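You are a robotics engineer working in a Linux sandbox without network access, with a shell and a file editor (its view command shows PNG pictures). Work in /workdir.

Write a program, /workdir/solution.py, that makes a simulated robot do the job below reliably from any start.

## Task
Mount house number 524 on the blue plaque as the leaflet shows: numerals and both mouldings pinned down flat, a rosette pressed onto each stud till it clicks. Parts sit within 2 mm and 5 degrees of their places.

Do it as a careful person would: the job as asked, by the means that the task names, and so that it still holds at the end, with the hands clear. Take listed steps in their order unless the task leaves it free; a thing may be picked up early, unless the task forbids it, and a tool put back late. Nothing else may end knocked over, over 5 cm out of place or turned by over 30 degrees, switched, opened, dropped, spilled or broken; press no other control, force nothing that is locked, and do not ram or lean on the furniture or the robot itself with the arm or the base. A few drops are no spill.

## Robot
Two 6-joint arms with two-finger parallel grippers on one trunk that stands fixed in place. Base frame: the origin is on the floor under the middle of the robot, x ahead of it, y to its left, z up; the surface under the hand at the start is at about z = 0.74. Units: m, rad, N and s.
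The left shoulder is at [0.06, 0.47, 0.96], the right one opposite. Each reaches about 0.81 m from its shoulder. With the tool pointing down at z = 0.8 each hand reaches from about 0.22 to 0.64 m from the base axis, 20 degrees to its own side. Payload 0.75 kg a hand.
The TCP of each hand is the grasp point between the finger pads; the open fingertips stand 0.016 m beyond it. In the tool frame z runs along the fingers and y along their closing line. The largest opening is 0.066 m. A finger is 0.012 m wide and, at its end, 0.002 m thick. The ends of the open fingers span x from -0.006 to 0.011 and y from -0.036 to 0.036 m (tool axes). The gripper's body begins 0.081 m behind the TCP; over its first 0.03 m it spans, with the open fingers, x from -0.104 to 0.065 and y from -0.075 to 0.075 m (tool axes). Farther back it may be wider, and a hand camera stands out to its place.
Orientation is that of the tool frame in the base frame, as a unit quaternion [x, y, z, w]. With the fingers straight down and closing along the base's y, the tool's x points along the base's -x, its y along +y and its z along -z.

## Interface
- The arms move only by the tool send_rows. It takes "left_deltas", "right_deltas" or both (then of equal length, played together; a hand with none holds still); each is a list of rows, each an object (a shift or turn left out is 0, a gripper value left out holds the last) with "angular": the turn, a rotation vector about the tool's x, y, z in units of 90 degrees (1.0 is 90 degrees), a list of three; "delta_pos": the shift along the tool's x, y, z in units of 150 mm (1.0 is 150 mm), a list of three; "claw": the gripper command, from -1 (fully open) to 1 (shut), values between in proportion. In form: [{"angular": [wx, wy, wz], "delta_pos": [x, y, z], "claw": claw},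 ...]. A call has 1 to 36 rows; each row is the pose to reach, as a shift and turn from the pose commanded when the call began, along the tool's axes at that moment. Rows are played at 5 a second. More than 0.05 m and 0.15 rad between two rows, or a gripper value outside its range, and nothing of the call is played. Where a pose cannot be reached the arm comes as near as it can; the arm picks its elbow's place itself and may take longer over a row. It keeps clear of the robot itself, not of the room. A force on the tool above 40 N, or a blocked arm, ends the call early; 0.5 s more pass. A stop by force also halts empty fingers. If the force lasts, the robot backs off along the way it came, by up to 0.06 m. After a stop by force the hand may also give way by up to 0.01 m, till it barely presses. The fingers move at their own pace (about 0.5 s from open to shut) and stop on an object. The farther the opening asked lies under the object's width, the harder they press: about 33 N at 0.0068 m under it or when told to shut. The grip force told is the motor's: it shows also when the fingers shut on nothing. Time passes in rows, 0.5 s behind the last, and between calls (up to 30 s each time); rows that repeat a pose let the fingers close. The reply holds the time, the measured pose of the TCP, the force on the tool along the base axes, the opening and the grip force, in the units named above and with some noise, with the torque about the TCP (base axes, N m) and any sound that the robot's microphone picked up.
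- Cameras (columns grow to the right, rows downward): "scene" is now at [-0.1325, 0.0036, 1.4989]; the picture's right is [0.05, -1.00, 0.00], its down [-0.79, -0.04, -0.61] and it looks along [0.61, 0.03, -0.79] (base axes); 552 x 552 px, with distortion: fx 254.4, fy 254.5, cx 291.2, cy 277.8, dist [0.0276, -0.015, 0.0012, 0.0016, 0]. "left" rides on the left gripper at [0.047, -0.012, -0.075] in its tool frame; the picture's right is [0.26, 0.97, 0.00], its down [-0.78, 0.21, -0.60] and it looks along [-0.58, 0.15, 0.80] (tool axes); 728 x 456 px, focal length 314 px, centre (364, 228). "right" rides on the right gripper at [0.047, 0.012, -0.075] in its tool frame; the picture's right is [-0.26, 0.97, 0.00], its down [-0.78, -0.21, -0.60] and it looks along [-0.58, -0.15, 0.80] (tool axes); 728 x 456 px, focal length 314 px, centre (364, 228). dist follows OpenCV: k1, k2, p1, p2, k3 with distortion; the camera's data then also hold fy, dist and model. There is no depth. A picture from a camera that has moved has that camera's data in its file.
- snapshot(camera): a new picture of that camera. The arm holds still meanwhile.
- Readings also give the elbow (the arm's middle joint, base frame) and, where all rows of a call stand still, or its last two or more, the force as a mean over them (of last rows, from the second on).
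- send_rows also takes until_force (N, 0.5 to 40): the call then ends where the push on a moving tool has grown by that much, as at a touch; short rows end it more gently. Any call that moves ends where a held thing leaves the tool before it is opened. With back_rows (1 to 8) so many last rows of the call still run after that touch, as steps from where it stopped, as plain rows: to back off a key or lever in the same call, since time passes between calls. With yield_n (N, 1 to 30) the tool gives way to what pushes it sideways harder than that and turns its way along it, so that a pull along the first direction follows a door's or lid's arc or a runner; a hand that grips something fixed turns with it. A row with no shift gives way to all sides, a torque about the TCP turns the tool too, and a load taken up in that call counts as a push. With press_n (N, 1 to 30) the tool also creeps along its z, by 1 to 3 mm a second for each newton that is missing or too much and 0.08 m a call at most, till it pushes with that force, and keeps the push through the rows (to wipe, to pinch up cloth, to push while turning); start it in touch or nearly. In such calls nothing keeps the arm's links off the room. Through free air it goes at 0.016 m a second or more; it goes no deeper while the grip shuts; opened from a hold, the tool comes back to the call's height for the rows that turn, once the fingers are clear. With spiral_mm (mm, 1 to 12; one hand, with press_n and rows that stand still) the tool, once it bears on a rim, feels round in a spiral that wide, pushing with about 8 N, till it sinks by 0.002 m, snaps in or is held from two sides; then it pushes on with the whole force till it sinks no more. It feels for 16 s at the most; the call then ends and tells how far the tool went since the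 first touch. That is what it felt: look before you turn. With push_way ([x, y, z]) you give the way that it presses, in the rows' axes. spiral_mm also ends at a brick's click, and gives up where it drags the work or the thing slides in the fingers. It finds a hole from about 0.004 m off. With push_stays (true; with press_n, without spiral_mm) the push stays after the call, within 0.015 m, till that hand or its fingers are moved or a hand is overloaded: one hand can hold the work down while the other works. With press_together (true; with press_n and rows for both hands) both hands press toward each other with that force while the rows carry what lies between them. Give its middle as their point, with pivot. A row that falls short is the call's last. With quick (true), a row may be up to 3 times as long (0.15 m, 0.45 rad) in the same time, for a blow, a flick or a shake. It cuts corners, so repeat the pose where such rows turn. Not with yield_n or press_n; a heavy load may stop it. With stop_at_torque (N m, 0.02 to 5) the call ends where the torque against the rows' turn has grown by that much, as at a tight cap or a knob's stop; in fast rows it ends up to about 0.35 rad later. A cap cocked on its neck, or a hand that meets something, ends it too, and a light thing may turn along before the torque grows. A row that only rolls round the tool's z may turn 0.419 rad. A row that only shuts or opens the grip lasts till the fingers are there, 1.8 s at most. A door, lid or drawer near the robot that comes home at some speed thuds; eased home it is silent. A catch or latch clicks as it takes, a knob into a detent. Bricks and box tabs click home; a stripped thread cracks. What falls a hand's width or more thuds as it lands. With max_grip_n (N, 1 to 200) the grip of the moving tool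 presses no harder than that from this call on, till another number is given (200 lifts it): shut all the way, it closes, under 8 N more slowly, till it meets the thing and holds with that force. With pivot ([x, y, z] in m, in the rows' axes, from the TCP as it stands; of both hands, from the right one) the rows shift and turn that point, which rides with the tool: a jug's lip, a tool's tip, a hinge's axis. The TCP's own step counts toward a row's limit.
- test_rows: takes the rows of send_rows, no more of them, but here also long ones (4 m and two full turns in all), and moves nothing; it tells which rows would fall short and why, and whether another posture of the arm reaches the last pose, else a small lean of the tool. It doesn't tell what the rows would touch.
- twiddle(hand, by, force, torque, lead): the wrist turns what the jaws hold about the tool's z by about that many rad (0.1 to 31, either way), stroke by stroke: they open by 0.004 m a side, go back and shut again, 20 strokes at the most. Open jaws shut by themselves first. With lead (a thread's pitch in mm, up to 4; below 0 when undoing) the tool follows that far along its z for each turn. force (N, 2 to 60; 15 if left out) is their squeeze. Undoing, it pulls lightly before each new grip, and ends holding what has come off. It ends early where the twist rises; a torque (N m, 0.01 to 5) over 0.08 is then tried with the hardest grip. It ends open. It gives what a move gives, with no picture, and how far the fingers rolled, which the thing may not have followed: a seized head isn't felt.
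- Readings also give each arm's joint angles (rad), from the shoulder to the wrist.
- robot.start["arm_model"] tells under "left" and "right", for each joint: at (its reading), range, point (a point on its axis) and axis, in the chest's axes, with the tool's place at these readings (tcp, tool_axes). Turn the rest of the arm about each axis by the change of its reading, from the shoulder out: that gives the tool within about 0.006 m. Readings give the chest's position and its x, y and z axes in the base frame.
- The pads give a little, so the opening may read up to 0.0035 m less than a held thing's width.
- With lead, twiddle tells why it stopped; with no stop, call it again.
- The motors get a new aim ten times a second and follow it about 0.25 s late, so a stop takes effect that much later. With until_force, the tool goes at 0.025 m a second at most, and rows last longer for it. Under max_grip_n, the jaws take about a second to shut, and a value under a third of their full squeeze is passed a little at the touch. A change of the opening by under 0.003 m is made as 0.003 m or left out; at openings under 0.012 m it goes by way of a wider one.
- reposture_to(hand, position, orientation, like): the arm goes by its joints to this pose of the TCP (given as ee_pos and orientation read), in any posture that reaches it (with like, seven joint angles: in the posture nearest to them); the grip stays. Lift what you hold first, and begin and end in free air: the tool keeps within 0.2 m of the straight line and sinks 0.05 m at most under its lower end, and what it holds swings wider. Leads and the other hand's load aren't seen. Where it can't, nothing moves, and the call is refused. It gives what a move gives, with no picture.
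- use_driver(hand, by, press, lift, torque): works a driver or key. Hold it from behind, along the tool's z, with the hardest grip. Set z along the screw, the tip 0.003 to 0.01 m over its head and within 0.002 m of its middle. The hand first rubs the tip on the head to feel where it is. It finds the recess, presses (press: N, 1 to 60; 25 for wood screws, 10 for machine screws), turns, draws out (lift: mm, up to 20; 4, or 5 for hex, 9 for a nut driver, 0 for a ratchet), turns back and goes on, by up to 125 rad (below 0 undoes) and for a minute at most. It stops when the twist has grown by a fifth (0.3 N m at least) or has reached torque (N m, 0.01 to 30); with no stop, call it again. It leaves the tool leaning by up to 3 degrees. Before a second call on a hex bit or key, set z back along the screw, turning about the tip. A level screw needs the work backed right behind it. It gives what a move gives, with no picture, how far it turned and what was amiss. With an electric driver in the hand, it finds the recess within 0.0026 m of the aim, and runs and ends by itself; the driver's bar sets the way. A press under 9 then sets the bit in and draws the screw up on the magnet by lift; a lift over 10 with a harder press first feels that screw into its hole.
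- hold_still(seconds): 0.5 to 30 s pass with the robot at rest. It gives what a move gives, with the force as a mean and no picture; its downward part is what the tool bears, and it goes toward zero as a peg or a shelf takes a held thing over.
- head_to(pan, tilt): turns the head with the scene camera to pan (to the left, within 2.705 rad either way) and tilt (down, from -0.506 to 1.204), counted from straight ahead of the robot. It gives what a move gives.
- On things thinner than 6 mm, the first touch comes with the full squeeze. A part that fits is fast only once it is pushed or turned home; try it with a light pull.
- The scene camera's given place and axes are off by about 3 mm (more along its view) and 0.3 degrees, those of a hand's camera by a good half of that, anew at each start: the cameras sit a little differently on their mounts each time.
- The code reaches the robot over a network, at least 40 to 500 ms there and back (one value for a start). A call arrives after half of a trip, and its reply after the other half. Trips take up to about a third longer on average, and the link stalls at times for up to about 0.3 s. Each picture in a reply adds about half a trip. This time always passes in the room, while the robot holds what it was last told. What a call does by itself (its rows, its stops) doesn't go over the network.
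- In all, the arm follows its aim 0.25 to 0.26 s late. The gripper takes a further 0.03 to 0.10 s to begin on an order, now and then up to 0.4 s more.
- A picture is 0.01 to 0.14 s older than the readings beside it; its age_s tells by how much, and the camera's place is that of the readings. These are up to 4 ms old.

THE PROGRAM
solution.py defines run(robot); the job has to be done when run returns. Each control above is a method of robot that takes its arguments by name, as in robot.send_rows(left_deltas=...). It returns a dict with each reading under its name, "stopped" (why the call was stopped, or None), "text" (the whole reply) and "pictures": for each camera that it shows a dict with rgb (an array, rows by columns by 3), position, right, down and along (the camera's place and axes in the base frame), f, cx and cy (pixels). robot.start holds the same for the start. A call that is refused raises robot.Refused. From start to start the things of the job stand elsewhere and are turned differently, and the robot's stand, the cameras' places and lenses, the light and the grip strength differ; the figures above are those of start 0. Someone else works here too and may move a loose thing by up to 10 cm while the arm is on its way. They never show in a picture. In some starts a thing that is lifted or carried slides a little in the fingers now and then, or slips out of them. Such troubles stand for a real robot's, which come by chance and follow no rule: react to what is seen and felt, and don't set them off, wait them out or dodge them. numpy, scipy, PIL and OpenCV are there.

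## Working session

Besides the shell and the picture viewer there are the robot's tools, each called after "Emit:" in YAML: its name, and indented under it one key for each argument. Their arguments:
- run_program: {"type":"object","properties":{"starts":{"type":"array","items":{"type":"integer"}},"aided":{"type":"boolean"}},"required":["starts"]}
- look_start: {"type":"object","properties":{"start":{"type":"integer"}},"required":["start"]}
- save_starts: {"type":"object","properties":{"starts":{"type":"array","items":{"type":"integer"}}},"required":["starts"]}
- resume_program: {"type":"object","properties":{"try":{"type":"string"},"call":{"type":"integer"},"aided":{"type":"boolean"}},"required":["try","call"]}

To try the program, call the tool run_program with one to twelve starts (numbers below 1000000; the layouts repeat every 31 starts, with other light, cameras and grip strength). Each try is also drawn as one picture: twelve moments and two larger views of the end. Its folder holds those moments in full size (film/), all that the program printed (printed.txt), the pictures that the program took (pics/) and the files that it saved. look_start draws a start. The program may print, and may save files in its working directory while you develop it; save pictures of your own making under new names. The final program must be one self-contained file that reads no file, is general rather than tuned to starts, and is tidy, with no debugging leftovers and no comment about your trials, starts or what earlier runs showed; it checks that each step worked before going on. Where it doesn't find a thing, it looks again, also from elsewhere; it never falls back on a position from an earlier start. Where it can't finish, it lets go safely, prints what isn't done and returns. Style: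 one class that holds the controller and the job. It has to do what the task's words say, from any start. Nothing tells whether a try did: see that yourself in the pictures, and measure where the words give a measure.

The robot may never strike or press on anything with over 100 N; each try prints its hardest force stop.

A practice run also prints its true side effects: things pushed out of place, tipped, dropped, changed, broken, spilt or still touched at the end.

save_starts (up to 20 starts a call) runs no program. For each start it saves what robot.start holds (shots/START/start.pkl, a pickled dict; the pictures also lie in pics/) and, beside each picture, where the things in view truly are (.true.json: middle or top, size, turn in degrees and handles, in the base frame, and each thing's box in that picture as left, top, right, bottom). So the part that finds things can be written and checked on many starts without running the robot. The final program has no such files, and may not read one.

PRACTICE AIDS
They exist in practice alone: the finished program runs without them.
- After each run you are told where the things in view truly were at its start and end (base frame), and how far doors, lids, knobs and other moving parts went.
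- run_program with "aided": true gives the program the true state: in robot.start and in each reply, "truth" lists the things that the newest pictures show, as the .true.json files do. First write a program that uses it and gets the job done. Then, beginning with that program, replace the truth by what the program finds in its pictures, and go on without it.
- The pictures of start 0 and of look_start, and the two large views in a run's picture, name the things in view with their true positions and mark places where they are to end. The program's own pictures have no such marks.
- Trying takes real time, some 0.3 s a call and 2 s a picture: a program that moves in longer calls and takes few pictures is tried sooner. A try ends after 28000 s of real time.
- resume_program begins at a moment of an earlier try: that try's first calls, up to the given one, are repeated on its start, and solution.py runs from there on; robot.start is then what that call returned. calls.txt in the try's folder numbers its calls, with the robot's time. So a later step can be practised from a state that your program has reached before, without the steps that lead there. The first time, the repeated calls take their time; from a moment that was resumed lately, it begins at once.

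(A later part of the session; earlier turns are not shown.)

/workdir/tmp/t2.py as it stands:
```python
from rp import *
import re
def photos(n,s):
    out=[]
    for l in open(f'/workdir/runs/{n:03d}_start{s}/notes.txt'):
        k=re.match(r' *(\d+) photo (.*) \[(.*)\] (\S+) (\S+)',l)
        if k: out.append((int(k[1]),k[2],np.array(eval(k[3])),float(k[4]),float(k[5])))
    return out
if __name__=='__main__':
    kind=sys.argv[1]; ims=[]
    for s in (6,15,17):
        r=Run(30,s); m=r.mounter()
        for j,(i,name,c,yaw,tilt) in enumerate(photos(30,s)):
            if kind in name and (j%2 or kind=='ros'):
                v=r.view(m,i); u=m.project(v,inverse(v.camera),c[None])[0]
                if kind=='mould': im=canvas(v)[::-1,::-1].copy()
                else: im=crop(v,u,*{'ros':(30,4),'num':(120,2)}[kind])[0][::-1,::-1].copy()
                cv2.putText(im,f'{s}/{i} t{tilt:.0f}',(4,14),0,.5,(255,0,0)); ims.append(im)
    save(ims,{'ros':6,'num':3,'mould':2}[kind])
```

```bash
cd /workdir; sed -n 1,330p src/d_job.py
```

```text
    # ------------------------------------------------------------------ drawing the plaque within reach

    def clearance_map(self, extra):
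        """A function that tells how far points on the table lie from the trays, the robot's base and a further spot."""
        cell, corner = 5 * MM, np.array([0.0, -0.9])
        free = np.zeros((361, 201), np.uint8)
        free[:, int(TABLE_FREE[0] / cell):int(TABLE_FREE[1] / cell)] = 1
        things = [carry(frame, at_height(TRAYS[hand].outline, 0))[:, :2] for hand, frame in self.trays.items()]
        for outline in things + [extra]:
            cv2.fillConvexPoly(free, cv2.convexHull(np.round((outline - corner) / cell).astype(np.int32)), 0)
        distance = (cv2.distanceTransform(free, cv2.DIST_L2, 3) - cv2.distanceTransform(1 - free, cv2.DIST_L2, 3)) * cell
        return lambda points: self.sample(distance, (points[..., :2] - corner) / cell)

    @staticmethod
    def dragged(plaques, studs, shifts):
        """Where plaques end when each is drawn by a stud, about which it is free to turn."""
        places, yaws = carry(plaques, studs[:, None])[:, 0], heading(plaques)
        bearing, radius = np.arctan2(studs[:, 1], studs[:, 0]), np.linalg.norm(studs, axis=1)
        for _ in range(12):
            across = np.cos(yaws + bearing) * shifts[:, 1] - np.sin(yaws + bearing) * shifts[:, 0]
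            yaws = yaws + across / 12 * radius / (radius ** 2 + DRAG_RADIUS ** 2)
        return flat(*(places + shifts).T, yaws) @ flat(*(-studs).T, 0)

    @staticmethod
    def poking(arm, point, lean=None):
        """Tool pose that faces away from the shoulder with the fingertips at a point, leaning as little as it can."""
        away = (point - arm.shoulder)[:2]
        if lean is None:
            lean = np.arcsin(np.clip((np.linalg.norm(away) - 0.565) / 0.216, 0, 0.65))
        return pointing(point, np.arctan2(away[1], away[0]), lean)

    def strokes(self, plaques, clearance):
        """All strokes that may follow some poses of the plaque: whence, arm, stud, shift, outcome and cost; or None."""
        arms, studs = list(self.arms.values()), self.uncovered(STUDS)
        shifts = np.vstack([at_height(circle(length), 0) for length in (0.04, 0.08, 0.12, 0.17, 0.23)])
        whence, arm, stud, shift = np.indices((len(plaques), len(arms), len(studs), len(shifts))).reshape(4, -1)
        start = carry(plaques, studs)[whence, stud]
        ends = np.array([start, start + shifts[shift]])
        reach = np.linalg.norm((ends - np.array([each.shoulder for each in arms])[arm])[..., :2], axis=2)
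        able = (reach.max(0) < 0.64) & (reach.min(0) > 0.36) & (ends[..., 0].min(0) > TABLE_FREE[0] + 0.055)
        if not able.any():
            return None
        whence, arm, stud, shift = whence[able], arm[able], studs[stud[able]], shifts[shift[able]]
        cost = 1 + 3 * np.linalg.norm(shift, axis=1) + (np.maximum(reach.max(0)[able] - 0.57, 0) / 0.06) ** 2
        margin = np.minimum(clearance(carry(plaques, RIM)).min(1), 0.02)[whence]
        for share in (0.25, 0.5, 0.75, 1):
            outcome = self.dragged(plaques[whence], stud, share * shift)
            cost += (np.maximum(margin - clearance(carry(outcome, RIM)).min(1), 0) / 0.012) ** 2
        return whence, [arms[i] for i in arm], stud, shift, outcome, cost

    def placing_strain(self, step, plaques, tools):
        """Strain of placing a part, for each pose of the plaque, each tool pose on the part and each way round."""
        seats = step.seat @ flat(0, 0, 0, step.part.turns)
        return self.strain(step.arm, plaques[:, None, None] @ (seats @ tools[:, None]))

    def hardship(self, step, picking, plaques):
        """For poses of the plaque: the strain of a step, given that of its grips at picking, and that of the arm's later steps."""
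        def least(later, picking=None):
            count = later.part.usual.sum() // len(later.part.turns)
            extra = 0 if picking is None else picking.reshape(-1, count).min(0) - picking.min()
            return (self.placing_strain(later, plaques, later.part.grips[:count]).min(2) + extra).min(1)

        rest = [np.minimum(least(later), 4) for later in self.steps if later is not step and not later.done and later.arm is step.arm]
        return np.minimum(least(step, picking), 8 + 20 * self.distance(step.arm, plaques @ step.seat)), sum(rest)

    def plan_stroke(self, step, lying, picking):
        """The first of up to two strokes that ease the coming steps most, or None if the plaque lies well enough."""
        plaques = self.plaque()[None]
        now, later = self.hardship(step, picking, plaques)
        if now[0] < 1.2 or not len(self.uncovered(STUDS)):
            return None
        clearance = self.clearance_map(carry(lying, step.part.body)[:, :2])
        best, choice, spent, firsts = (2 * now + later)[0] - 0.3, None, np.zeros(1), None
        for _ in range(2):
            strokes = self.strokes(plaques, clearance)
            if not strokes:
                break
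            whence, arms, studs, shifts, plaques, cost = strokes
            firsts = [firsts[i] for i in whence] if firsts else list(zip(arms, studs, shifts))
            now, later = self.hardship(step, picking, plaques)
            spent = spent[whence] + cost
            total = spent + 2 * now + later
            if total.min() < best:
                best, choice = total.min(), firsts[total.argmin()]
            keep = np.argsort(total)[:30]
            plaques, spent, firsts = plaques[keep], spent[keep], [firsts[i] for i in keep]
        return choice

    def drag(self, arm, stud, shift):
        """Draws the plaque over the table by a stud."""
        if not arm.calibrated:
            self.calibrate(arm)
        start = carry(self.plaque(), stud)
        lean = max(np.arccos(-self.poking(arm, point)[2, 2]) for point in (start, start + shift))

        def at(height, share=0.0):
            return self.poking(arm, carry(self.plaque(), stud) + share * shift + (0, 0, height + 5 * MM * np.sin(lean)), lean)

        self.travel(arm, at(0.035))
        if not self.sight_plaque(self.look(arm.hand)):
            self.find_plaque(arm)
            if np.linalg.norm(carry(self.plaque(), stud) - start) > 0.01:
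                return
            self.travel(arm, at(0.035))
        self.move(arm, at(0.014), stride=0.004, ease=True, learn=True, opening=0.028)
        self.creep(arm, at(-2 * MM), learn=False)
        self.sink_to(arm, at(1 * MM))
        self.set_fingers(arm, 0)
        before = self.true_tool(arm)
        try:
            if abs(self.gap(arm) - STUD_WIDTH) > 2 * MM:
                raise RuntimeError("the stud was missed")
            count = int(np.ceil(np.linalg.norm(shift) / 0.02))
            self.move(arm, *[at(-3 * MM, share) for share in np.arange(1, count + 1) / count], stride=0.008)
            self.relax(arm)
        finally:
            went = (carry(self.true_tool(arm), TIP) - carry(before, TIP)) * (1, 1, 0)
            self.reset_plaque(self.dragged(self.plaque()[None], stud[None], went[None])[0], 0.006, 0.08)
        self.set_fingers(arm, 0.028)
        self.find_plaque(arm)

    # ------------------------------------------------------------------ finding and taking a part

    def refine(self, view, part, frame, spread, reaches=(14, 10, 7, 5, 3, 2, 2)):
        """Fits a part that lies at about a pose; the result's spread serves as that of the next look."""
        found = self.fit([(view, part.shape, np.eye(4))], inverse(view.camera) @ frame, spread, reaches)
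        if part.other_shape and found.support < (0.8 if part is MOULDING else 0.55):
            other = self.fit([(view, part.other_shape, np.eye(4))], inverse(view.camera) @ frame, spread, reaches)
            found = other if other.support > found.support + 0.15 else found
        found.spread = np.linalg.inv(np.linalg.inv(spread) + found.info / 6) + doubt(0.7, 0.25)
        return found

    def is_on_plaque(self, frame):
        return np.all(np.abs(carry(inverse(self.plaque()), frame[:3, 3])[:2]) < BOARD.max(0))

    def is_spoken_for(self, frame):
        """Whether a place is that of a mounted part or of the hanger."""
        place = carry(inverse(self.plaque()), frame[:3, 3])
        taken = [(step.seat, step.part.shape.outline) for step in self.steps if step.done] + [(pose(HANGER), circle(0.008))]
        return any(np.all(np.abs(place - seat[:3, 3])[:2] < np.abs(outline).max(0) + 8 * MM) for seat, outline in taken)

    def marks_shown(self, view, part, found):
        """How well the marks on a part's underside bear out a fitted pose; below 0 if they should show and do not."""
        if inverse(found.seen)[2, 3] > part.body[:, 2].min():
            view = self.without(view, (found.seen, part.body))
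        fits = [self.fit([(view, mark, np.eye(4))], found.seen, doubt((1, 0.7, 0.7), 0.01), (5, 3, 2)) for mark in part.marks]
        return min(sum(each.count - 0.25 * each.shown for each in fits) / 15, 1)

    def recognise(self, view, part, frame, spread, *reaches):
        """Fits a part that may have fallen, in each of its attitudes; returns the one that the picture bears out best."""
        middle, fits = pose((0, 0, part.body[:, 2].min() / 2)), []
        for turn in part.attitudes:
            change = middle @ pose(turn=np.multiply(turn, DEG)) @ inverse(middle)
            back = adjoint(inverse(change))
            found = self.refine(view, part, frame @ change, back @ spread @ back.T, *reaches)
            found.rank = found.support + 0.5 * self.marks_shown(view, part, found) - 0.06 * np.any(turn)
            fits.append(found)
        return max(fits, key=lambda found: found.rank)

    def tilted_matches(self, view, part, frame):
        """The best matches of a numeral's face or back, at any tilt, near a pose."""
        planes = [flat(*frame[:3, 3], yaw) @ pose(turn=(0, tilt, 0)) for tilt in np.array([0, 22, 44, 90, 140, 160, 180]) * DEG
                  for yaw in np.linspace(0, 2 * np.pi, 1 + round(12 * np.sin(tilt)), endpoint=False)]
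        ray, matches = unit(view.camera[:3, 3] - frame[:3, 3]), []
        for plane in planes:
            if abs(plane[:3, 2] @ ray) > 0.35:
                score, match = self.search(view, plane, (0.065, 0.065), part.shape, 2.5 * MM, np.arange(0, 360, 9) * DEG)[0]
                matches.append((score, match @ pose((0, 0, THICK * (plane[:3, 2] @ ray < 0)))))
        return [match for score, match in sorted(matches, key=lambda entry: -entry[0])[:5] if score > 0.5]

    def spot(self, view, step, middle, half):
        """A step's part around a place in a view, or None. Of several, it is the fallen one or the one hardest to reach."""
        part, fallen = step.part, step.last_seen is not None
        is_solid = part.shape.solid is not None
        radius = np.linalg.norm(part.shape.outline, axis=1).max()
        yaws = np.arange(0, 2 * np.pi / len(part.turns), 4 * MM / radius)
        plane = pose((*middle[:2], (TABLE + 16 * MM if fallen else part.rest) - 4 * MM * is_solid))
        finds = []
        for score, frame in self.search(view, plane, (half, half), part.shape, 2 * MM, yaws, 7):
            ray = unit(view.camera[:3, 3] - frame[:3, 3])
            higher = pose(ray / ray[2] * (FACE - TRAY_FLOOR)) @ frame
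            frame = raised(higher if self.is_on_plaque(higher) else frame, 4 * MM * is_solid)
            if score < (0.4 if fallen else 0.5) or frame[0, 3] > TABLE_FREE[1] + 0.07 or self.is_spoken_for(frame):
                continue
            for guess in self.tilted_matches(view, part, frame) if fallen and not is_solid else [frame]:
                depth = np.r_[ray @ guess[:3, :3], 0, 0, 0] * 8 * MM
                spread = doubt((4, 4, 1), 5 if fallen else (0.5, 0.5, 2) if is_solid else (3, 3, 4)) + np.outer(depth, depth)
                found = (self.recognise if fallen else self.refine)(view, part, guess, spread, (8, 6, 4, 3, 2, 2))
                found.rank = found.support + score
                if fallen:
                    found.rank = found.support - is_solid * min(3 * np.linalg.norm((found.frame[:3, 3] - step.last_seen)[:2]), 0.5)
                if found.support > 0.6:
                    finds.append(found)
        best = max(finds, key=lambda found: found.rank, default=None)
        rivals = [found for found in finds if part.snaps and not fallen and found.support > 0.85 and found.rank > best.rank - 0.25]
        return max(rivals, key=lambda found: self.distance(view.arm, found.frame), default=best)

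    def locate(self, arm, step):
        """Looks for a step's part: first where it was last seen and in its tray, then all over the arm's side."""
        x, y = np.meshgrid(np.arange(0.24, 0.78, 0.03), np.arange(-0.3, 0.7, 0.03) * np.sign(arm.shoulder[1]))
        places = np.c_[x.ravel(), y.ravel(), np.full(x.size, step.part.rest)]
        in_tray = np.all(np.abs(carry(inverse(self.trays[arm.hand]), places))[:, :2] < TRAYS[arm.hand].outline[2], axis=1)
        worth = 1.0 + 20 * in_tray
        if step.last_seen is not None:
            worth += 100 * np.exp(-(np.linalg.norm((places - step.last_seen)[:, :2], axis=1) / 0.07) ** 2)
        for attempt in range(14):
            yaws = np.array([-25, 0, 25] if attempt < 3 else range(0, 360, 45)) * DEG
            self.travel(arm, self.vantage(arm, places, worth, (0.16, 0.19, 0.13)[attempt % 3], yaws))
            view = self.look(arm.hand)
            found = self.spot(view, step.part, carry(view.camera, np.array([0, -0.03, 0.28])), 0.28)
            if found:
                return found
            worth *= 1 - 0.85 * self.clarity(self.without_fingers(view, FULL_OPEN - 0.016), view.camera[None], places)[0]
        raise RuntimeError("the part is not to be found")

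    def choose_grip(self, arm, step, lying):
        """The tool's pose on the part that is easiest both for taking and for placing it; after setbacks, another easy one."""
        tools = step.part.grips
        cost = self.strain(arm, lying @ tools) + self.placing_strain(step, self.plaque()[None], tools)[0].min(1)
        cost += 0.3 * step.setbacks * np.random.default_rng(step.setbacks).random(len(cost))
        for best in np.argsort(cost)[:np.isfinite(cost).sum()]:
            if all(self.posture(arm, raised(lying @ tools[best], height)) is not None for height in (0, 0.06)):
                return tools[best]
        raise RuntimeError("no grip reaches both the part and its place")

    def peek(self, arm, part, lying, grip):
        """A pose over a part, turned as for gripping it, from which all of it shows."""
        back, height = (grid.ravel() for grid in np.meshgrid(np.arange(0, 0.17, 0.015), (0.035, 0.06, 0.09)))
        tool = lying @ grip
        along = unit(tool[:2, 0])
        tools = flat(back * along[0], back * along[1], height, 0) @ tool
        shown = (self.clarity(self.blank_view(arm), tools @ arm.mount, carry(lying, 1.15 * part.body)) > 0).mean(1)
        order = np.argsort(back + 2 * height - 2 * shown + 0.02 * self.strain(arm, tools))
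        return next((tools[i] for i in order if self.posture(arm, tools[i]) is not None), raised(tool, 0.035))

    def levelled(self, frame):
        """A measured pose, set level if it is nearly so."""
        return flat(*frame[:3, 3], heading(frame)) if frame[2, 2] > np.cos(4 * DEG) else frame

    def pick(self, arm, step, found):
        """Closes in on a part, looking twice more, takes it and lifts it."""
        part = step.part
        grip = self.choose_grip(arm, step, self.levelled(found.frame))
        self.travel(arm, self.peek(arm, part, self.levelled(found.frame), grip))
        view, rough = self.look(arm.hand), found
        found = self.refine(view, part, rough.frame, rough.spread + doubt(2, 0.4))
        if found.support < 0.7 or found.sides.min() < 2:
            found = self.spot(view, part, rough.frame[:3, 3], 0.16)
            if not found or found.sides.min() < 2:
                raise RuntimeError("the part is no longer where it was")
            turns = found.frame @ flat(0, 0, 0, part.turns)
            found.frame = turns[np.abs(wrap(heading(turns) - heading(rough.frame))).argmin()]
            if np.linalg.norm(twist(inverse(rough.frame) @ found.frame) * [1, 1, 1, 0.1, 0.1, 0.1]) > 0.02:
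                return found
        step.last_seen = found.frame[:3, 3]
        self.move(arm, raised(self.levelled(found.frame) @ grip, 0.034), stride=0.012)
        self.move(arm, raised(self.levelled(found.frame) @ grip, 0.02), stride=0.003, ease=True, learn=True)
        found = self.refine(self.look(arm.hand), part, found.frame, found.spread)
        if found.support < 0.6:
            raise RuntimeError("the part is no longer where it was")
        lying = self.levelled(found.frame)
        self.move(arm, lying @ grip, stride=0.003, ease=True, learn=True, opening=part.openings[int(self.is_on_plaque(lying))])
        self.sink_to(arm, lying @ grip)
        self.set_fingers(arm, 0)
        if abs(self.gap(arm) - part.width) > 3.5 * MM:
            raise RuntimeError("the grip missed the part")
        miss = twist(inverse(self.true_tool(arm)) @ lying @ grip) * [1, 0, 1, 0, 1, 0]
        held = nudged(np.eye(4), miss) @ inverse(grip)
        arm.load = SimpleNamespace(part=part, held=held, taken=held, origin=lying, unseen=0, setbacks=0)
        self.rise(arm)
        self.check_load(self.look(arm.hand))
        return None

    def check_load(self, view):
        """Measures how the part sits in the fingers; it may have slid between the pads."""
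        arm = view.arm
        load, part = arm.load, arm.load.part
        if self.gap(arm) < part.width / 2:
            raise RuntimeError("the part has slipped out of the fingers")

        def attempt(start, millimetres, degrees):
            spread = doubt(millimetres, degrees, inverse(start) @ pose(TIP - (0, 0, 3 * MM)))
            return self.refine(view, part, self.true_tool(arm, view.q) @ start, spread)

        def merit(found):
            return found.support + 0.15 * (found.sides[:2].max() >= 2)

        found = attempt(load.taken, *part.loose)
        if merit(found) < 0.95:
            starts = [pose(TIP + (x * MM, 0, z * MM), (0, turn * DEG, 0)) @ pose(-TIP) @ load.taken
                      for x, z in ((0, 0), (-6, 0), (6, 0), (0, 4), (0, -4)) for turn in (0, -7, 7, -16, 16)]
            slid = max((attempt(start, *part.loose) for start in starts), key=merit)
            if slid.support > 0.55 and merit(slid) > merit(found) + 0.1:
                found, load.taken = slid, arm.mount @ slid.seen
        if found.support > 0.45:
            load.held, load.unseen = arm.mount @ found.seen, 0
            return
        load.unseen += 1
        if load.unseen >= 3:
            raise RuntimeError("the part cannot be made out in the fingers")

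    # ------------------------------------------------------------------ setting a part in

    def holding_at(self, arm, seat, height, offset=(0, 0), yaw=0.0):
        """The tool's pose that has its load so high above a seat on the plaque."""
        return self.plaque() @ seat @ flat(*offset, height, yaw) @ inverse(arm.load.held)

    def pin_heights(self, seat, part, frame):
        """How far the pins of a part at a pose stand above where they are when it is seated."""
        return (carry(inverse(self.plaque() @ seat) @ frame, part.pins) - part.pins)[:, 2]

    def load_height(self, arm, seat):
        return self.pin_heights(seat, arm.load.part, self.true_tool(arm) @ arm.load.held)

    def watch(self, arm, seat=None):
        """Measures the load in the fingers and the plaque under it; tells whether the plaque was seen."""
        view = self.look(arm.hand)
        self.check_load(view)
        seen = self.sight_plaque(view)
        if seen and seat is not None and arm.load.part is MOULDING and self.load_height(arm, seat).mean() > 6.5 * MM:
            self.measure_standing(view)
        return seen

    def lower(self, arm, seat, offset, *aims):
        """Lowers the load to one height over its seat after the other, till it stands on something; returns its height."""
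        for aim in aims:
            self.creep(arm, self.holding_at(arm, seat, aim, offset), learn=False)
            height = self.load_height(arm, seat).mean()
            if height > aim + 3 * MM:
                break
```

```bash
cd /workdir; sed -n 330,600p src/d_job.py; cat src/z_dev.py; cat expJ.py
```

```text
                break
        return height

    def wiggle(self, arm, seat, offset, height):
        """Turns and shifts a part that stands on its pins to and fro under a light push, so that they find their holes."""
        pins = arm.load.part.pins
        line = (pins[1] - pins[0])[:2]
        phases = np.linspace(0, 1, 25)[1:]
        self.move(arm, *[self.holding_at(arm, seat, height, offset + 2 * MM * np.sin(2 * np.pi * phase) * unit(line),
                                         5 * MM / np.linalg.norm(line) * np.sin(6 * np.pi * phase)) for phase in phases], force=5)

    def measure_standing(self, view):
        """Only one end of a held moulding shows. Standing on both pins it is level, which tells how far it has slid."""
        load = view.arm.load
        frame = self.true_tool(view.arm, view.q) @ load.held
        level = raised(frame @ pose(turn=(0, frame[2, 0], 0)), FACE - load.part.pins[0, 2] - frame[2, 3])
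        found = self.refine(view, load.part, level, doubt((8, 0.5, 0.2), (0.3, 0.05, 0.4)))
        if found.support > 0.6 and found.sides[:2].max() >= 2:
            load.taken = load.held = view.arm.mount @ found.seen

    def slip_on(self, arm, seat, offset):
        """Lowers a rosette over its stud; tells whether it went on or stayed standing on the stud's head."""
        for aim in (4 * MM, 1.5 * MM):
            self.creep(arm, self.holding_at(arm, seat, aim, offset), learn=False)
            place = (inverse(self.plaque() @ seat) @ self.true_tool(arm) @ arm.load.held)[:3, 3]
            if place[2] < 3.5 * MM:
                break
            if place[2] > 5 * MM and np.linalg.norm(place[:2] - offset) > 1.9 * MM:
                return False
        self.follow(arm, [self.joints(arm)], force=5)
        return self.load_height(arm, seat).max() < 4.3 * MM

    def pin_in(self, arm, seat, offset):
        """Lowers a part's pins into their holes, feeling round if it stands on them; tells whether they went in."""
        height = self.lower(arm, seat, offset, 8.5 * MM, 4 * MM, -2 * MM)
        if height > 2.5 * MM:
            self.wiggle(arm, seat, offset, height)
            self.lower(arm, seat, offset, 4 * MM, -2 * MM)
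        self.loosen_plaque(1.5 * MM, 0.4 * DEG)
        self.watch(arm, seat)
        return self.load_height(arm, seat).max() < 4.5 * MM

    def engage(self, arm, seat):
        """Brings the load from above its seat into it, with a new aim for each attempt."""
        part = arm.load.part
        for offset in FEELERS:
            self.move(arm, self.holding_at(arm, seat, part.entry + 0.016), stride=0.004, ease=True, learn=True)
            self.creep(arm, self.holding_at(arm, seat, part.entry + 5 * MM, offset))
            self.watch(arm)
            self.snapped = False
            if (self.slip_on if part.snaps else self.pin_in)(arm, seat, offset):
                return
            self.move(arm, raised(self.true_tool(arm), 0.02), stride=0.004, ease=True)
            self.loosen_plaque(1.5 * MM, 0.4 * DEG)
            self.watch(arm)
        raise RuntimeError("the part did not find its place")

    def place(self, arm, step):
        """Carries the load to its place, sets it in and lets go."""
        for attempt in range(3):
            strain = self.placing_strain(step, self.plaque()[None], inverse(arm.load.held)[None])[0, 0]
            seat = step.seat @ flat(0, 0, 0, step.part.turns[strain.argmin()])
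            if self.posture(arm, self.holding_at(arm, seat, 0)) is None:
                self.put_down(arm, step)
                raise RuntimeError("its place is out of reach")
            self.travel(arm, self.holding_at(arm, seat, 0.048))
            before = self.plaque()
            if self.watch(arm) or attempt == 2:
                break
            self.find_plaque(arm)
            if np.linalg.norm((self.plaque() - before)[:2, 3]) < 4 * MM:
                self.travel(arm, self.holding_at(arm, seat, 0.048))
                break
        self.engage(arm, seat)
        step.last_seen = carry(self.plaque(), step.seat[:3, 3])
        self.let_go(arm)

    def let_go(self, arm):
        self.relax(arm)
        opening, arm.load = arm.load.part.openings[1], None
        self.set_fingers(arm, opening)
        self.loosen_plaque(2 * MM, 0.5 * DEG)
        self.rise(arm)

    def put_down(self, arm, step):
        """Sets the load back where it was taken."""
        goal = arm.load.origin @ inverse(arm.load.held)
        self.travel(arm, raised(goal, 0.028))
        self.creep(arm, raised(goal, 0.014))
        self.creep(arm, raised(goal, 0.002), learn=False)
        step.last_seen = arm.load.origin[:3, 3]
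        self.let_go(arm)

    def press(self, arm, step):
        """Presses a rosette that sits on its stud with the shut fingertips till it snaps."""
        def at(height):
            return self.poking(arm, carry(self.plaque(), step.seat[:3, 3]) + (0, 0, height))

        self.travel(arm, at(0.045))
        self.sight_plaque(self.look(arm.hand))
        self.move(arm, at(0.014), stride=0.004, ease=True, learn=True, opening=0)
        self.creep(arm, at(2 * MM), learn=False)
        for force in (11, 14, 17):
            if not self.snapped:
                self.follow(arm, [self.joints(arm)], force=force)
        self.relax(arm)
        self.loosen_plaque(2 * MM, 0.5 * DEG)
        self.rise(arm)

    def judge(self, view, step):
        """A step's part at its place in a view (None if it does not show there), and whether it is seated."""
        part, seat = step.part, self.plaque() @ step.seat
        found = self.refine(view, part, seat, doubt((0.7, 0.7, 3), part.rocking))
        if found.support < 0.65 or found.count < 30:
            return None, False
        spots = part.pins * (1, 1, 0)
        misses = carry(inverse(seat) @ found.frame, spots) - spots
        return found, np.all(np.abs(misses) < np.array([2.0, 2.0, 2.0 if part.snaps else 3.0]) * MM)

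    def inspect(self, arm, step):
        """Judges a step's place from close by, looking again from elsewhere unless the part is plainly seated."""
        found = None
        for height in (0.07, 0.1, 0.085):
            points = carry(self.plaque() @ step.seat, step.part.body[::2])
            around = carry(self.plaque(), np.vstack([RINGS, RIM]))
            worth = np.r_[np.full(len(points), 3 / len(points)), np.full(len(around), 1 / len(around))]
            yaws = heading(self.true_tool(arm) @ FINGERS_DOWN) + np.array([-30, 0, 30]) * DEG * (1 + 2 * (height > 0.07))
            self.travel(arm, self.vantage(arm, np.vstack([points, around]), worth, height, yaws))
            view = self.look(arm.hand)
            if not self.sight_plaque(self.without(view, (inverse(view.camera) @ self.plaque() @ step.seat, step.part.body))):
                self.find_plaque(arm)
                continue
            view.camera = self.true_tool(arm, view.q) @ arm.mount
            found, seated = self.judge(view, step)
            if seated or (found and height > 0.07):
                return found, seated
        return found, False

    # ------------------------------------------------------------------ the job

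    def fetch(self, arm, step):
        """Finds a step's part, draws the plaque within reach if need be, and takes the part."""
        found, step.found = step.found, None
        for _ in range(4):
            found = found or self.locate(arm, step)
            step.last_seen = found.frame[:3, 3]
            for _ in range(5):
                stroke = self.plan_stroke(step, self.levelled(found.frame))
                if stroke is None:
                    break
                riding = inverse(self.plaque()) @ found.frame if self.is_on_plaque(found.frame) else None
                self.drag(*stroke)
                found.frame = found.frame if riding is None else self.plaque() @ riding
            found = self.pick(arm, step, found)
            if arm.load:
                return
        raise RuntimeError("the part does not lie still")

    def recover(self, step):
        """After a failed check: lifts the hands, and lays down a part that has failed to go in again and again."""
        for arm in self.arms.values():
            if arm.parked:
                continue
            if arm.load and self.gap(arm) < arm.load.part.width / 2:
                step.last_seen, arm.load = self.true_tool(arm)[:3, 3], None
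            self.relax(arm)
            if not arm.load and self.gap(arm) < FULL_OPEN - 0.005:
                self.set_fingers(arm, self.gap(arm) + 0.012)
            self.loosen_plaque(3 * MM, 1 * DEG)
            self.rise(arm)
            if arm.load:
                arm.load.setbacks += 1
                if arm.load.setbacks >= 2:
                    self.put_down(arm, step)

    def mount(self, step):
        """Does one step of the leaflet and checks it, beginning anew when something fails."""
        arm, troubled = self.arms[step.part.hand], False
        for step.setbacks in range(12):
            try:
                if troubled:
                    troubled = False
                    self.recover(step)
                if not arm.calibrated:
                    self.calibrate(arm)
                if not arm.load:
                    self.fetch(arm, step)
                self.place(arm, step)
                if step.part.snaps and not self.snapped:
                    self.press(arm, step)
                clicked = self.snapped
                step.found, seated = self.inspect(arm, step)
                if seated or (step.part.snaps and clicked and step.found):
                    step.done = True
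                    print(f"{step.name}: mounted")
                    return
                print(f"{step.name}: not seated; trying again")
            except self.troubles as trouble:
                print(f"{step.name}: {trouble}; trying again")
                troubled = True
        raise RuntimeError(f"the {step.name} could not be mounted")

    def next_step(self):
        """The leaflet's next step, or None. Of like parts, whose order is free, it is the one farthest from the arm."""
        waiting = [step for step in self.steps if not step.done]
        return max((step for step in waiting if step.part is waiting[0].part), default=None,
                   key=lambda step: self.distance(self.arms[step.part.hand], self.plaque() @ step.seat))

    def review(self):
        """Looks the finished plaque over, and marks as not done what has come loose since it was mounted."""
        arm = self.arms[self.steps[-1].part.hand]
        view = self.view_plaque(arm, self.plaque(), 0.12)
        seen = self.sight_plaque(view)
        for step in [step for step in self.steps if not (seen and self.judge(view, step)[1])]:
            step.found, seated = self.inspect(arm, step)
            step.done = seated or bool(step.part.snaps and step.found)

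    def finish(self, step):
        """Lays down what is still held and takes both hands away."""
        for arm in self.arms.values():
            try:
                self.recover(step)
                if arm.load:
                    self.put_down(arm, step)
                self.park(arm)
            except self.troubles as trouble:
                print(f"The {arm.hand} hand could not be cleared: {trouble}")

    def work(self):
        step = self.steps[0]
        try:
            for arm in self.arms.values():
                self.calibrate_mount(arm)
            self.calibrate(self.arms["left"], self.survey())
            for _ in range(3):
                while self.next_step():
                    step = self.next_step()
                    self.mount(step)
                self.review()
                if not self.next_step():
                    break
        except self.troubles as trouble:
            print(f"Stopped: {trouble}")
        self.finish(step)
        missing = [step.name for step in self.steps if not step.done]
        print("Not done: " + ", ".join(missing) if missing else "House number 524 is mounted.")


def run(robot):
    Mounter(robot).work()

# ---- development harness
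import pickle, traceback, sys, time
np.set_printoptions(suppress=True, linewidth=220, legacy='1.25')
class Proxy:
    def __init__(s, robot):
        s.r = robot; s.start = robot.start; s.Refused = robot.Refused; s.log = [('start', {}, s.strip(robot.start), None)]; s.m = None; s.truth = robot.start.get('truth')
    def strip(s, r):
        r = dict(r)
        if r.get('pictures'): r['pictures'] = {c: {k: v for k, v in p.items() if k != 'rgb'} for c, p in r['pictures'].items()}
        return r
    def __getattr__(s, name):
        def call(**kw):
            m = s.m
            st = m and dict(state=m.state.copy(), spread=m.spread.copy(), done=[x.done for x in m.steps], trays=dict(m.trays), step=getattr(m, 'cur', None),
                            arms={h: dict(command=a.command.copy(), play=a.play.copy(), bias=a.bias.copy(), load=a.load and {k: v for k, v in vars(a.load).items() if k != 'part'}) for h, a in m.arms.items()})
            r = getattr(s.r, name)(**kw)
            if r.get('truth'): s.truth = r['truth']
            s.log.append((name, kw, s.strip(r), st))
            ex = [l for l in r.get('text', '').split('\n') if l.startswith(('heard', 'stopped'))]
            if ex: note('!!', ex)
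            return r
        return call
LOG = []; P = None
def note(*a): LOG.append(f'{len(P.log) - 1:4d} ' + ' '.join(str(x) for x in a))
def mm(T): return np.r_[twist(T)[:3] / MM, twist(T)[3:] / DEG].round(1)
def brief(f): return f and f'sup {f.support:.2f} n {f.count} sides {f.sides} {mm(f.frame)}'
class Dev(Mounter):
    def mount(m, step):
        m.cur = [x is step for x in m.steps].index(True); note('=====', step.name, 't', m.now['t']); return super().mount(step)
    def survey(m):
        f = super().survey(); note('survey', mm(f)[[0, 1, 5]], {h: mm(t)[[0, 1, 5]] for h, t in m.trays.items()}); return f
    def measure_plaque(m, v):
        f = super().measure_plaque(v); note('  plaque', v.arm.hand[0], f and f'rings {f.rings} sup {f.support:.2f} n {f.count} d {mm(inverse(f.guess) @ f.seen)} at {mm(f.frame)[[0, 1, 5]]}'); return f
    def spot(m, *a):
        f = super().spot(*a); note('  spot', brief(f)); return f
    def refine(m, view, part, frame, spread, *a):
        f = super().refine(view, part, frame, spread, *a)
        if sys._getframe(1).f_code.co_name in ('pick', 'judge'): note('  refine', sys._getframe(1).f_code.co_name, brief(f), 'd', mm(inverse(frame) @ f.frame))
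        m.lastfit = f; m.fits = getattr(m, "fits", [])[-40:] + [f]; return f
    def drag(m, arm, stud, shift):
        note('drag', arm.hand, stud[:2], shift[:2].round(3), 'expect', mm(m.dragged(m.plaque()[None], stud[None], shift[None])[0])[[0, 1, 5]]); super().drag(arm, stud, shift)
    def choose_grip(m, arm, step, lying):
        g = super().choose_grip(arm, step, lying); note('grip lean', round(np.arccos(-g[2, 2]) / DEG), 'strain', m.strain(arm, lying @ g).round(2), m.placing_strain(step, m.plaque()[None], g[None]).min().round(2)); m.g = g; return g
    def check_load(m, v):
        m.fits = []; super().check_load(v); l = v.arm.load; f = next((f for f in m.fits if np.allclose(v.arm.mount @ f.seen, l.held)), None); note('  load', f and f'sup {f.support:.2f} {f.sides}', mm(pose(-TIP) @ l.held @ m.g @ pose(TIP)), 'gap', m.gap(v.arm))
    def creep(m, arm, goal, learn=True):
        super().creep(arm, goal, learn); T = m.true_tool(arm)
        if arm.load and getattr(m, 'seat', None) is not None: note('    creep aim', mm(inverse(m.plaque() @ m.seat) @ goal @ arm.load.held)[:3], 'at', mm(inverse(m.plaque() @ m.seat) @ T @ arm.load.held), 'F', m.push(arm))
        else: note('    creep err', ((carry(T, TIP) - carry(goal, TIP)) / MM).round(1), 'F', m.push(arm))
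    def engage(m, arm, seat):
        m.seat = seat
        try: super().engage(arm, seat)
        finally: m.seat = None
    def wiggle(m, arm, seat, *a):
        super().wiggle(arm, seat, *a); note('    wiggle at', mm(inverse(m.plaque() @ seat) @ m.true_tool(arm) @ arm.load.held), 'F', m.push(arm))
    def press(m, *a):
        note('press'); super().press(*a)
    def follow(m, arm, path, **k):
        super().follow(arm, path, **k)
        if k.get('force', 0) and len(path) == 1: note('    bear', k['force'], 'F', m.now[arm.hand + '_contact_force'], 'at', mm(inverse(m.plaque() @ m.steps[m.cur].seat) @ m.true_tool(arm) @ (arm.load.held if arm.load else pose(TIP)))[:3])
    def measure_standing(m, v):
        super().measure_standing(v); note('  standing', f'sup {m.lastfit.support:.2f} {m.lastfit.sides}', mm(pose(-TIP) @ v.arm.load.held @ m.g @ pose(TIP)))
    def review(m): note('===== review t', m.now['t']); super().review()
    def sink_to(m, arm, goal):
        e = lambda: ((carry(m.true_tool(arm), TIP) - carry(goal, TIP)) / MM).round(1); a = e(); super().sink_to(arm, goal); note('    sink', a, e())
    def get_in_step(m, arm): note('in step', arm.hand, arm.in_step); super().get_in_step(arm)
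    def put_down(m, *a): note('put down'); super().put_down(*a)
    def recover(m, step): note('recover'); super().recover(step)
def run(robot):
    global P, print
    P = Proxy(robot); m = globals().get('Ex', Dev)(P); P.m = m; real = print
    def print(*a): note('>>', *a, traceback.format_exc() if sys.exc_info()[0] not in (None, RuntimeError) else ''); ('mounted' in a[0] and 'House' not in a[0]) or real(*a)
    try: m.work()
    except Exception: real(traceback.format_exc()); note(traceback.format_exc())
    open('notes.txt', 'w').write('\n'.join(LOG) + '\n'); pickle.dump(P.log, open('log.pkl', 'wb'))

class Ex(Dev):
    """drops every part on its way to the plaque, then photographs them"""
    def choose_grip(m, arm, step, lying):
        t = step.part.grips; m.g = t[m.strain(arm, lying @ t).argmin()]; return m.g
    def work(m):
        rng = np.random.default_rng(int(m.now['left_ee_pos'][0] * 1e4))
        for arm in m.arms.values(): m.calibrate_mount(arm)
        m.calibrate(m.arms['left'], m.survey()); m.calibrate(m.arms['right'])
        for i, step in enumerate(m.steps):
            m.cur = i; arm = m.arms[step.part.hand]
            try:
                f = m.locate(arm, step)
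                for _ in range(2):
                    f = m.pick(arm, step, f)
                    if arm.load: break
                here = m.true_tool(arm); to = m.plaque()[:3, 3] - here[:3, 3] + rng.normal(0, .05, 3); to[2] = 0
                share = rng.uniform(0.1, 0.7)
                while m.posture(arm, pose(to * (share + .2)) @ here) is None: share -= .05
                m.move(arm, pose(to * share) @ here)
                arm.load = None
                m.move(arm, pose(to * (share + .2)) @ here, opening=min(m.gap(arm) + 0.008, 0.066))
            except m.troubles as e:
                note('trouble', e); arm.load = None; m.recover(step)
        for arm in m.arms.values(): m.park(arm)
        m.look('scene'); things = list(P.truth); note('PHOTOS')
        for t in things:
            if t['name'].startswith(('gold', 'numeral f', 'numeral tw')):
                real = __builtins__['print'] if isinstance(__builtins__, dict) else __builtins__.print
                real(t['name'], t['centre'], t['yaw'], t['tilt'])
                c = np.array(t['centre']); arm = m.arms['left' if t['name'][0] == 'n' else 'right']
                pts = c + np.outer([-1, 0, 1], [np.cos(t['yaw'] * DEG), np.sin(t['yaw'] * DEG), 0]) * t['size'][0] * .6
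                for h in (0.15, 0.06):
                    try: m.travel(arm, m.vantage(arm, pts, np.ones(3), h, np.array([-25, 0, 25, 60, -60]) * DEG)); m.look(arm.hand); note('photo', t['name'], t['centre'], t['yaw'], t['tilt'])
                    except m.troubles as e: note('trouble', e)
```

```bash
cd /workdir; cat tmp/ed.py; cat tmp/rp.py; cat tmp/t5.py; ls runs | tail -12
```

```text
def sub(f,a,b,n=1):
    f='/workdir/src/'+{'a':'a_head','b':'b_arm','c':'c_see','d':'d_job','z':'z_dev'}[f]+'.py'
    s=open(f).read(); assert s.count(a)>=1,(f,a); assert n==0 or s.count(a)==n,(f,a,s.count(a)); open(f,'w').write(s.replace(a,b))
def func(f,name,new):
    """replace a method (or add new text in its place)"""
    import re
    f='/workdir/src/'+{'a':'a_head','b':'b_arm','c':'c_see','d':'d_job','z':'z_dev'}[f]+'.py'
    s=open(f).read(); m=re.search(r'(    @staticmethod\n)?    def '+name+r'\(.*?(?=\n    (def |@|# ---)|\n\ndef |\Z)',s,re.S); assert m,name
    open(f,'w').write(s[:m.start()]+(new.strip('\n')+'\n' if new.strip() else '')+s[m.end()+(0 if new.strip() else 1):])
"""offline access to a run: log, pictures, views"""
import sys, glob, pickle, json, time, os
sys.path.insert(0,'/workdir')
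from main import *
np.set_printoptions(suppress=True,linewidth=200,legacy='1.25')
def mm(T): return np.r_[twist(T)[:3] / MM, twist(T)[3:] / DEG].round(2)
class Run:
    def __init__(s,n,start="*"):
        s.dir=glob.glob(f'/workdir/runs/{n:03d}_start{start}')[0]; s.log=pickle.load(open(s.dir+'/log.pkl','rb'))
        s.files={}
        fs=sorted(glob.glob(s.dir+'/pics/*.png'),key=lambda f:int(os.path.basename(f).split('_')[0])); per={c:[f for f in fs if f.endswith(c+'.png')] for c in('left','right','scene')}
        for i,e in enumerate(s.log):
            for c in (e[2].get('pictures') or {}):
                s.files[i,c]=per[c].pop(0)
    def reply(s,i):
        r=dict(s.log[i][2])
        if r.get('pictures'): r['pictures']={c:dict(p,rgb=cv2.imread(s.files[i,c])[:,:,::-1].copy()) for c,p in r['pictures'].items()}
        return r
    def mounter(s,cls=Mounter):
        m=cls(SimpleNamespace(start=s.reply(0),Refused=KeyError))
        for a in m.arms.values(): m.calibrate_mount(a)
        return m
    def restore(s,m,i):
        st=s.log[i][3]; m.state=st['state'].copy(); m.spread=st['spread'].copy(); m.trays=dict(st['trays'])
        for x,d in zip(m.steps,st['done']): x.done=d
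        for h,a in m.arms.items():
            a.command=st['arms'][h]['command']; l=st['arms'][h]['load']
            a.load=l and SimpleNamespace(part=m.steps[st['step']].part,**l)
    def view(s,m,i,restore=True):
        j=i
        while 'left_ee_pos' not in s.log[j][2]: j-=1
        if restore: s.restore(m,i)
        m.now=s.log[j][2]; (c,p),=s.reply(i)['pictures'].items()
        return m.make_view(c,p)
    def snaps(s): return [i for i,e in enumerate(s.log) if e[0]=='snapshot']
def canvas(view,k=1): return cv2.resize(view.rgb.astype('u1'),None,fx=k,fy=k,interpolation=cv2.INTER_CUBIC)
def draw(m,view,seen,sh,im=None,col=(255,0,0),k=1):
    if im is None: im=canvas(view,k)
    P,u,n=m.silhouette(view,seen,sh)
    for a,b in zip(u,n):
        if np.abs(a).max()<2000:
            a=(a+.5)*k-.5; cv2.line(im,tuple((a*16).astype(int)),tuple(((a+b*3)*16).astype(int)),col,1,shift=4)
    return im
def dots(im,u,col=(0,255,0),k=1,r=2):
    for a in u:
        if np.abs(a).max()<2000: cv2.circle(im,tuple((((a+.5)*k-.5)*16).astype(int)),r*16,col,1,shift=4)
    return im
def crop(view,u,h=40,k=5):
    """enlarged crop and a function that maps pixels into it"""
    u=np.round(u).astype(int); M=np.array([[k,0,-(u[0]-h)*k+(k-1)/2],[0,k,-(u[1]-h)*k+(k-1)/2]],float)
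    return cv2.warpAffine(view.rgb.astype('u1'),M,(2*h*k,2*h*k),flags=cv2.INTER_CUBIC),lambda p:p@M[:,:2].T+M[:,2]
def save(ims,cols=2,f='/workdir/tmp/m.png',rot=False):
    ims=[np.ascontiguousarray(np.clip(i,0,255).astype('u1')[::-1,::-1] if rot else np.clip(i,0,255).astype('u1')) for i in ims]
    H=max(i.shape[0] for i in ims); W=max(i.shape[1] for i in ims)
    ims=[cv2.copyMakeBorder(i,0,H-i.shape[0],0,W-i.shape[1],0) for i in ims]
    while len(ims)%cols: ims.append(np.zeros_like(ims[0]))
    cv2.imwrite(f,np.vstack([np.hstack(ims[i:i+cols]) for i in range(0,len(ims),cols)])[:,:,::-1])
def scatter(x,y,c=None,title='',xl=None,yl=None,W=380,H=260,xt=None):
    im=np.full((H,W,3),255,'u1'); xl=xl or (x.min()-1e-9,x.max()+1e-9); yl=yl or (y.min()-1e-9,y.max()+1e-9)
    X=lambda v:int(30+(v-xl[0])/(xl[1]-xl[0])*(W-40)); Y=lambda v:int(H-18-(v-yl[0])/(yl[1]-yl[0])*(H-36))
    def ticks(l):
        s=10**np.floor(np.log10((l[1]-l[0])/4)); s*=[1,2,5,10][np.searchsorted([1.5,3.5,7.5],(l[1]-l[0])/5/s)]; return [(t,f'{t:g}') for t in np.round(np.arange(np.ceil(l[0]/s),l[1]/s+.01)*s,6)]
    for t,s in xt or ticks(xl): cv2.line(im,(X(t),18),(X(t),H-18),(215,)*3); cv2.putText(im,s,(X(t)-8,H-5),0,.35,(0,0,0))
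    for t,s in ticks(yl): cv2.line(im,(30,Y(t)),(W-10,Y(t)),(215,)*3); cv2.putText(im,s,(0,Y(t)+4),0,.35,(0,0,0))
    c=np.zeros(len(x)) if c is None else (c-np.min(c))/max(np.ptp(c),1e-9)
    for a,b,k in zip(x,y,c): cv2.circle(im,(X(a),Y(b)),2,(int(255*k),60,int(255*(1-k))),-1)
    cv2.putText(im,title,(40,12),0,.45,(0,0,0)); return im
from rp import *
from t2 import photos
PART={'numeral five':FIVE,'numeral two':TWO,'numeral four':FOUR,'gold moulding':MOULDING,'gold rosette':ROSETTE}
kind=sys.argv[1]
for s in (6,15,17):
    r=Run(30,s); m=r.mounter()
    for j,(i,name,c,yaw,tilt) in enumerate(photos(30,s)):
        if kind in name and (j%2==0 or kind!='num'):
            v=r.view(m,i); t=time.time(); p=PART[name]; m.spot(v,p,c,0.16,True)
            mid=lambda f: carry(f.frame,np.array([0,0,p.pins[0,2]/2]))
            fs=sorted(m.finds,key=lambda f:-f.rank)
            if kind!='num': fs=[f for f in fs if np.linalg.norm((mid(f)-c)[:2])<0.02]
            print(s,i,name[-4:],'tilt',tilt,f'{time.time()-t:.0f}s',' | '.join(f'{np.linalg.norm((mid(f)-c)[:2])*1e3:.0f},{(mid(f)-c)[2]*1e3:.0f}mm t{np.arccos(f.frame[2,2])/DEG:.0f} s{f.support:.2f} n{f.count} m{f.marks:.2f}' for f in fs[:4]))
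028_start4
029_start17
029_start18
029_start19
029_start2
029_start20
029_start21
029_start22
029_start6
030_start15
030_start17
030_start6
```

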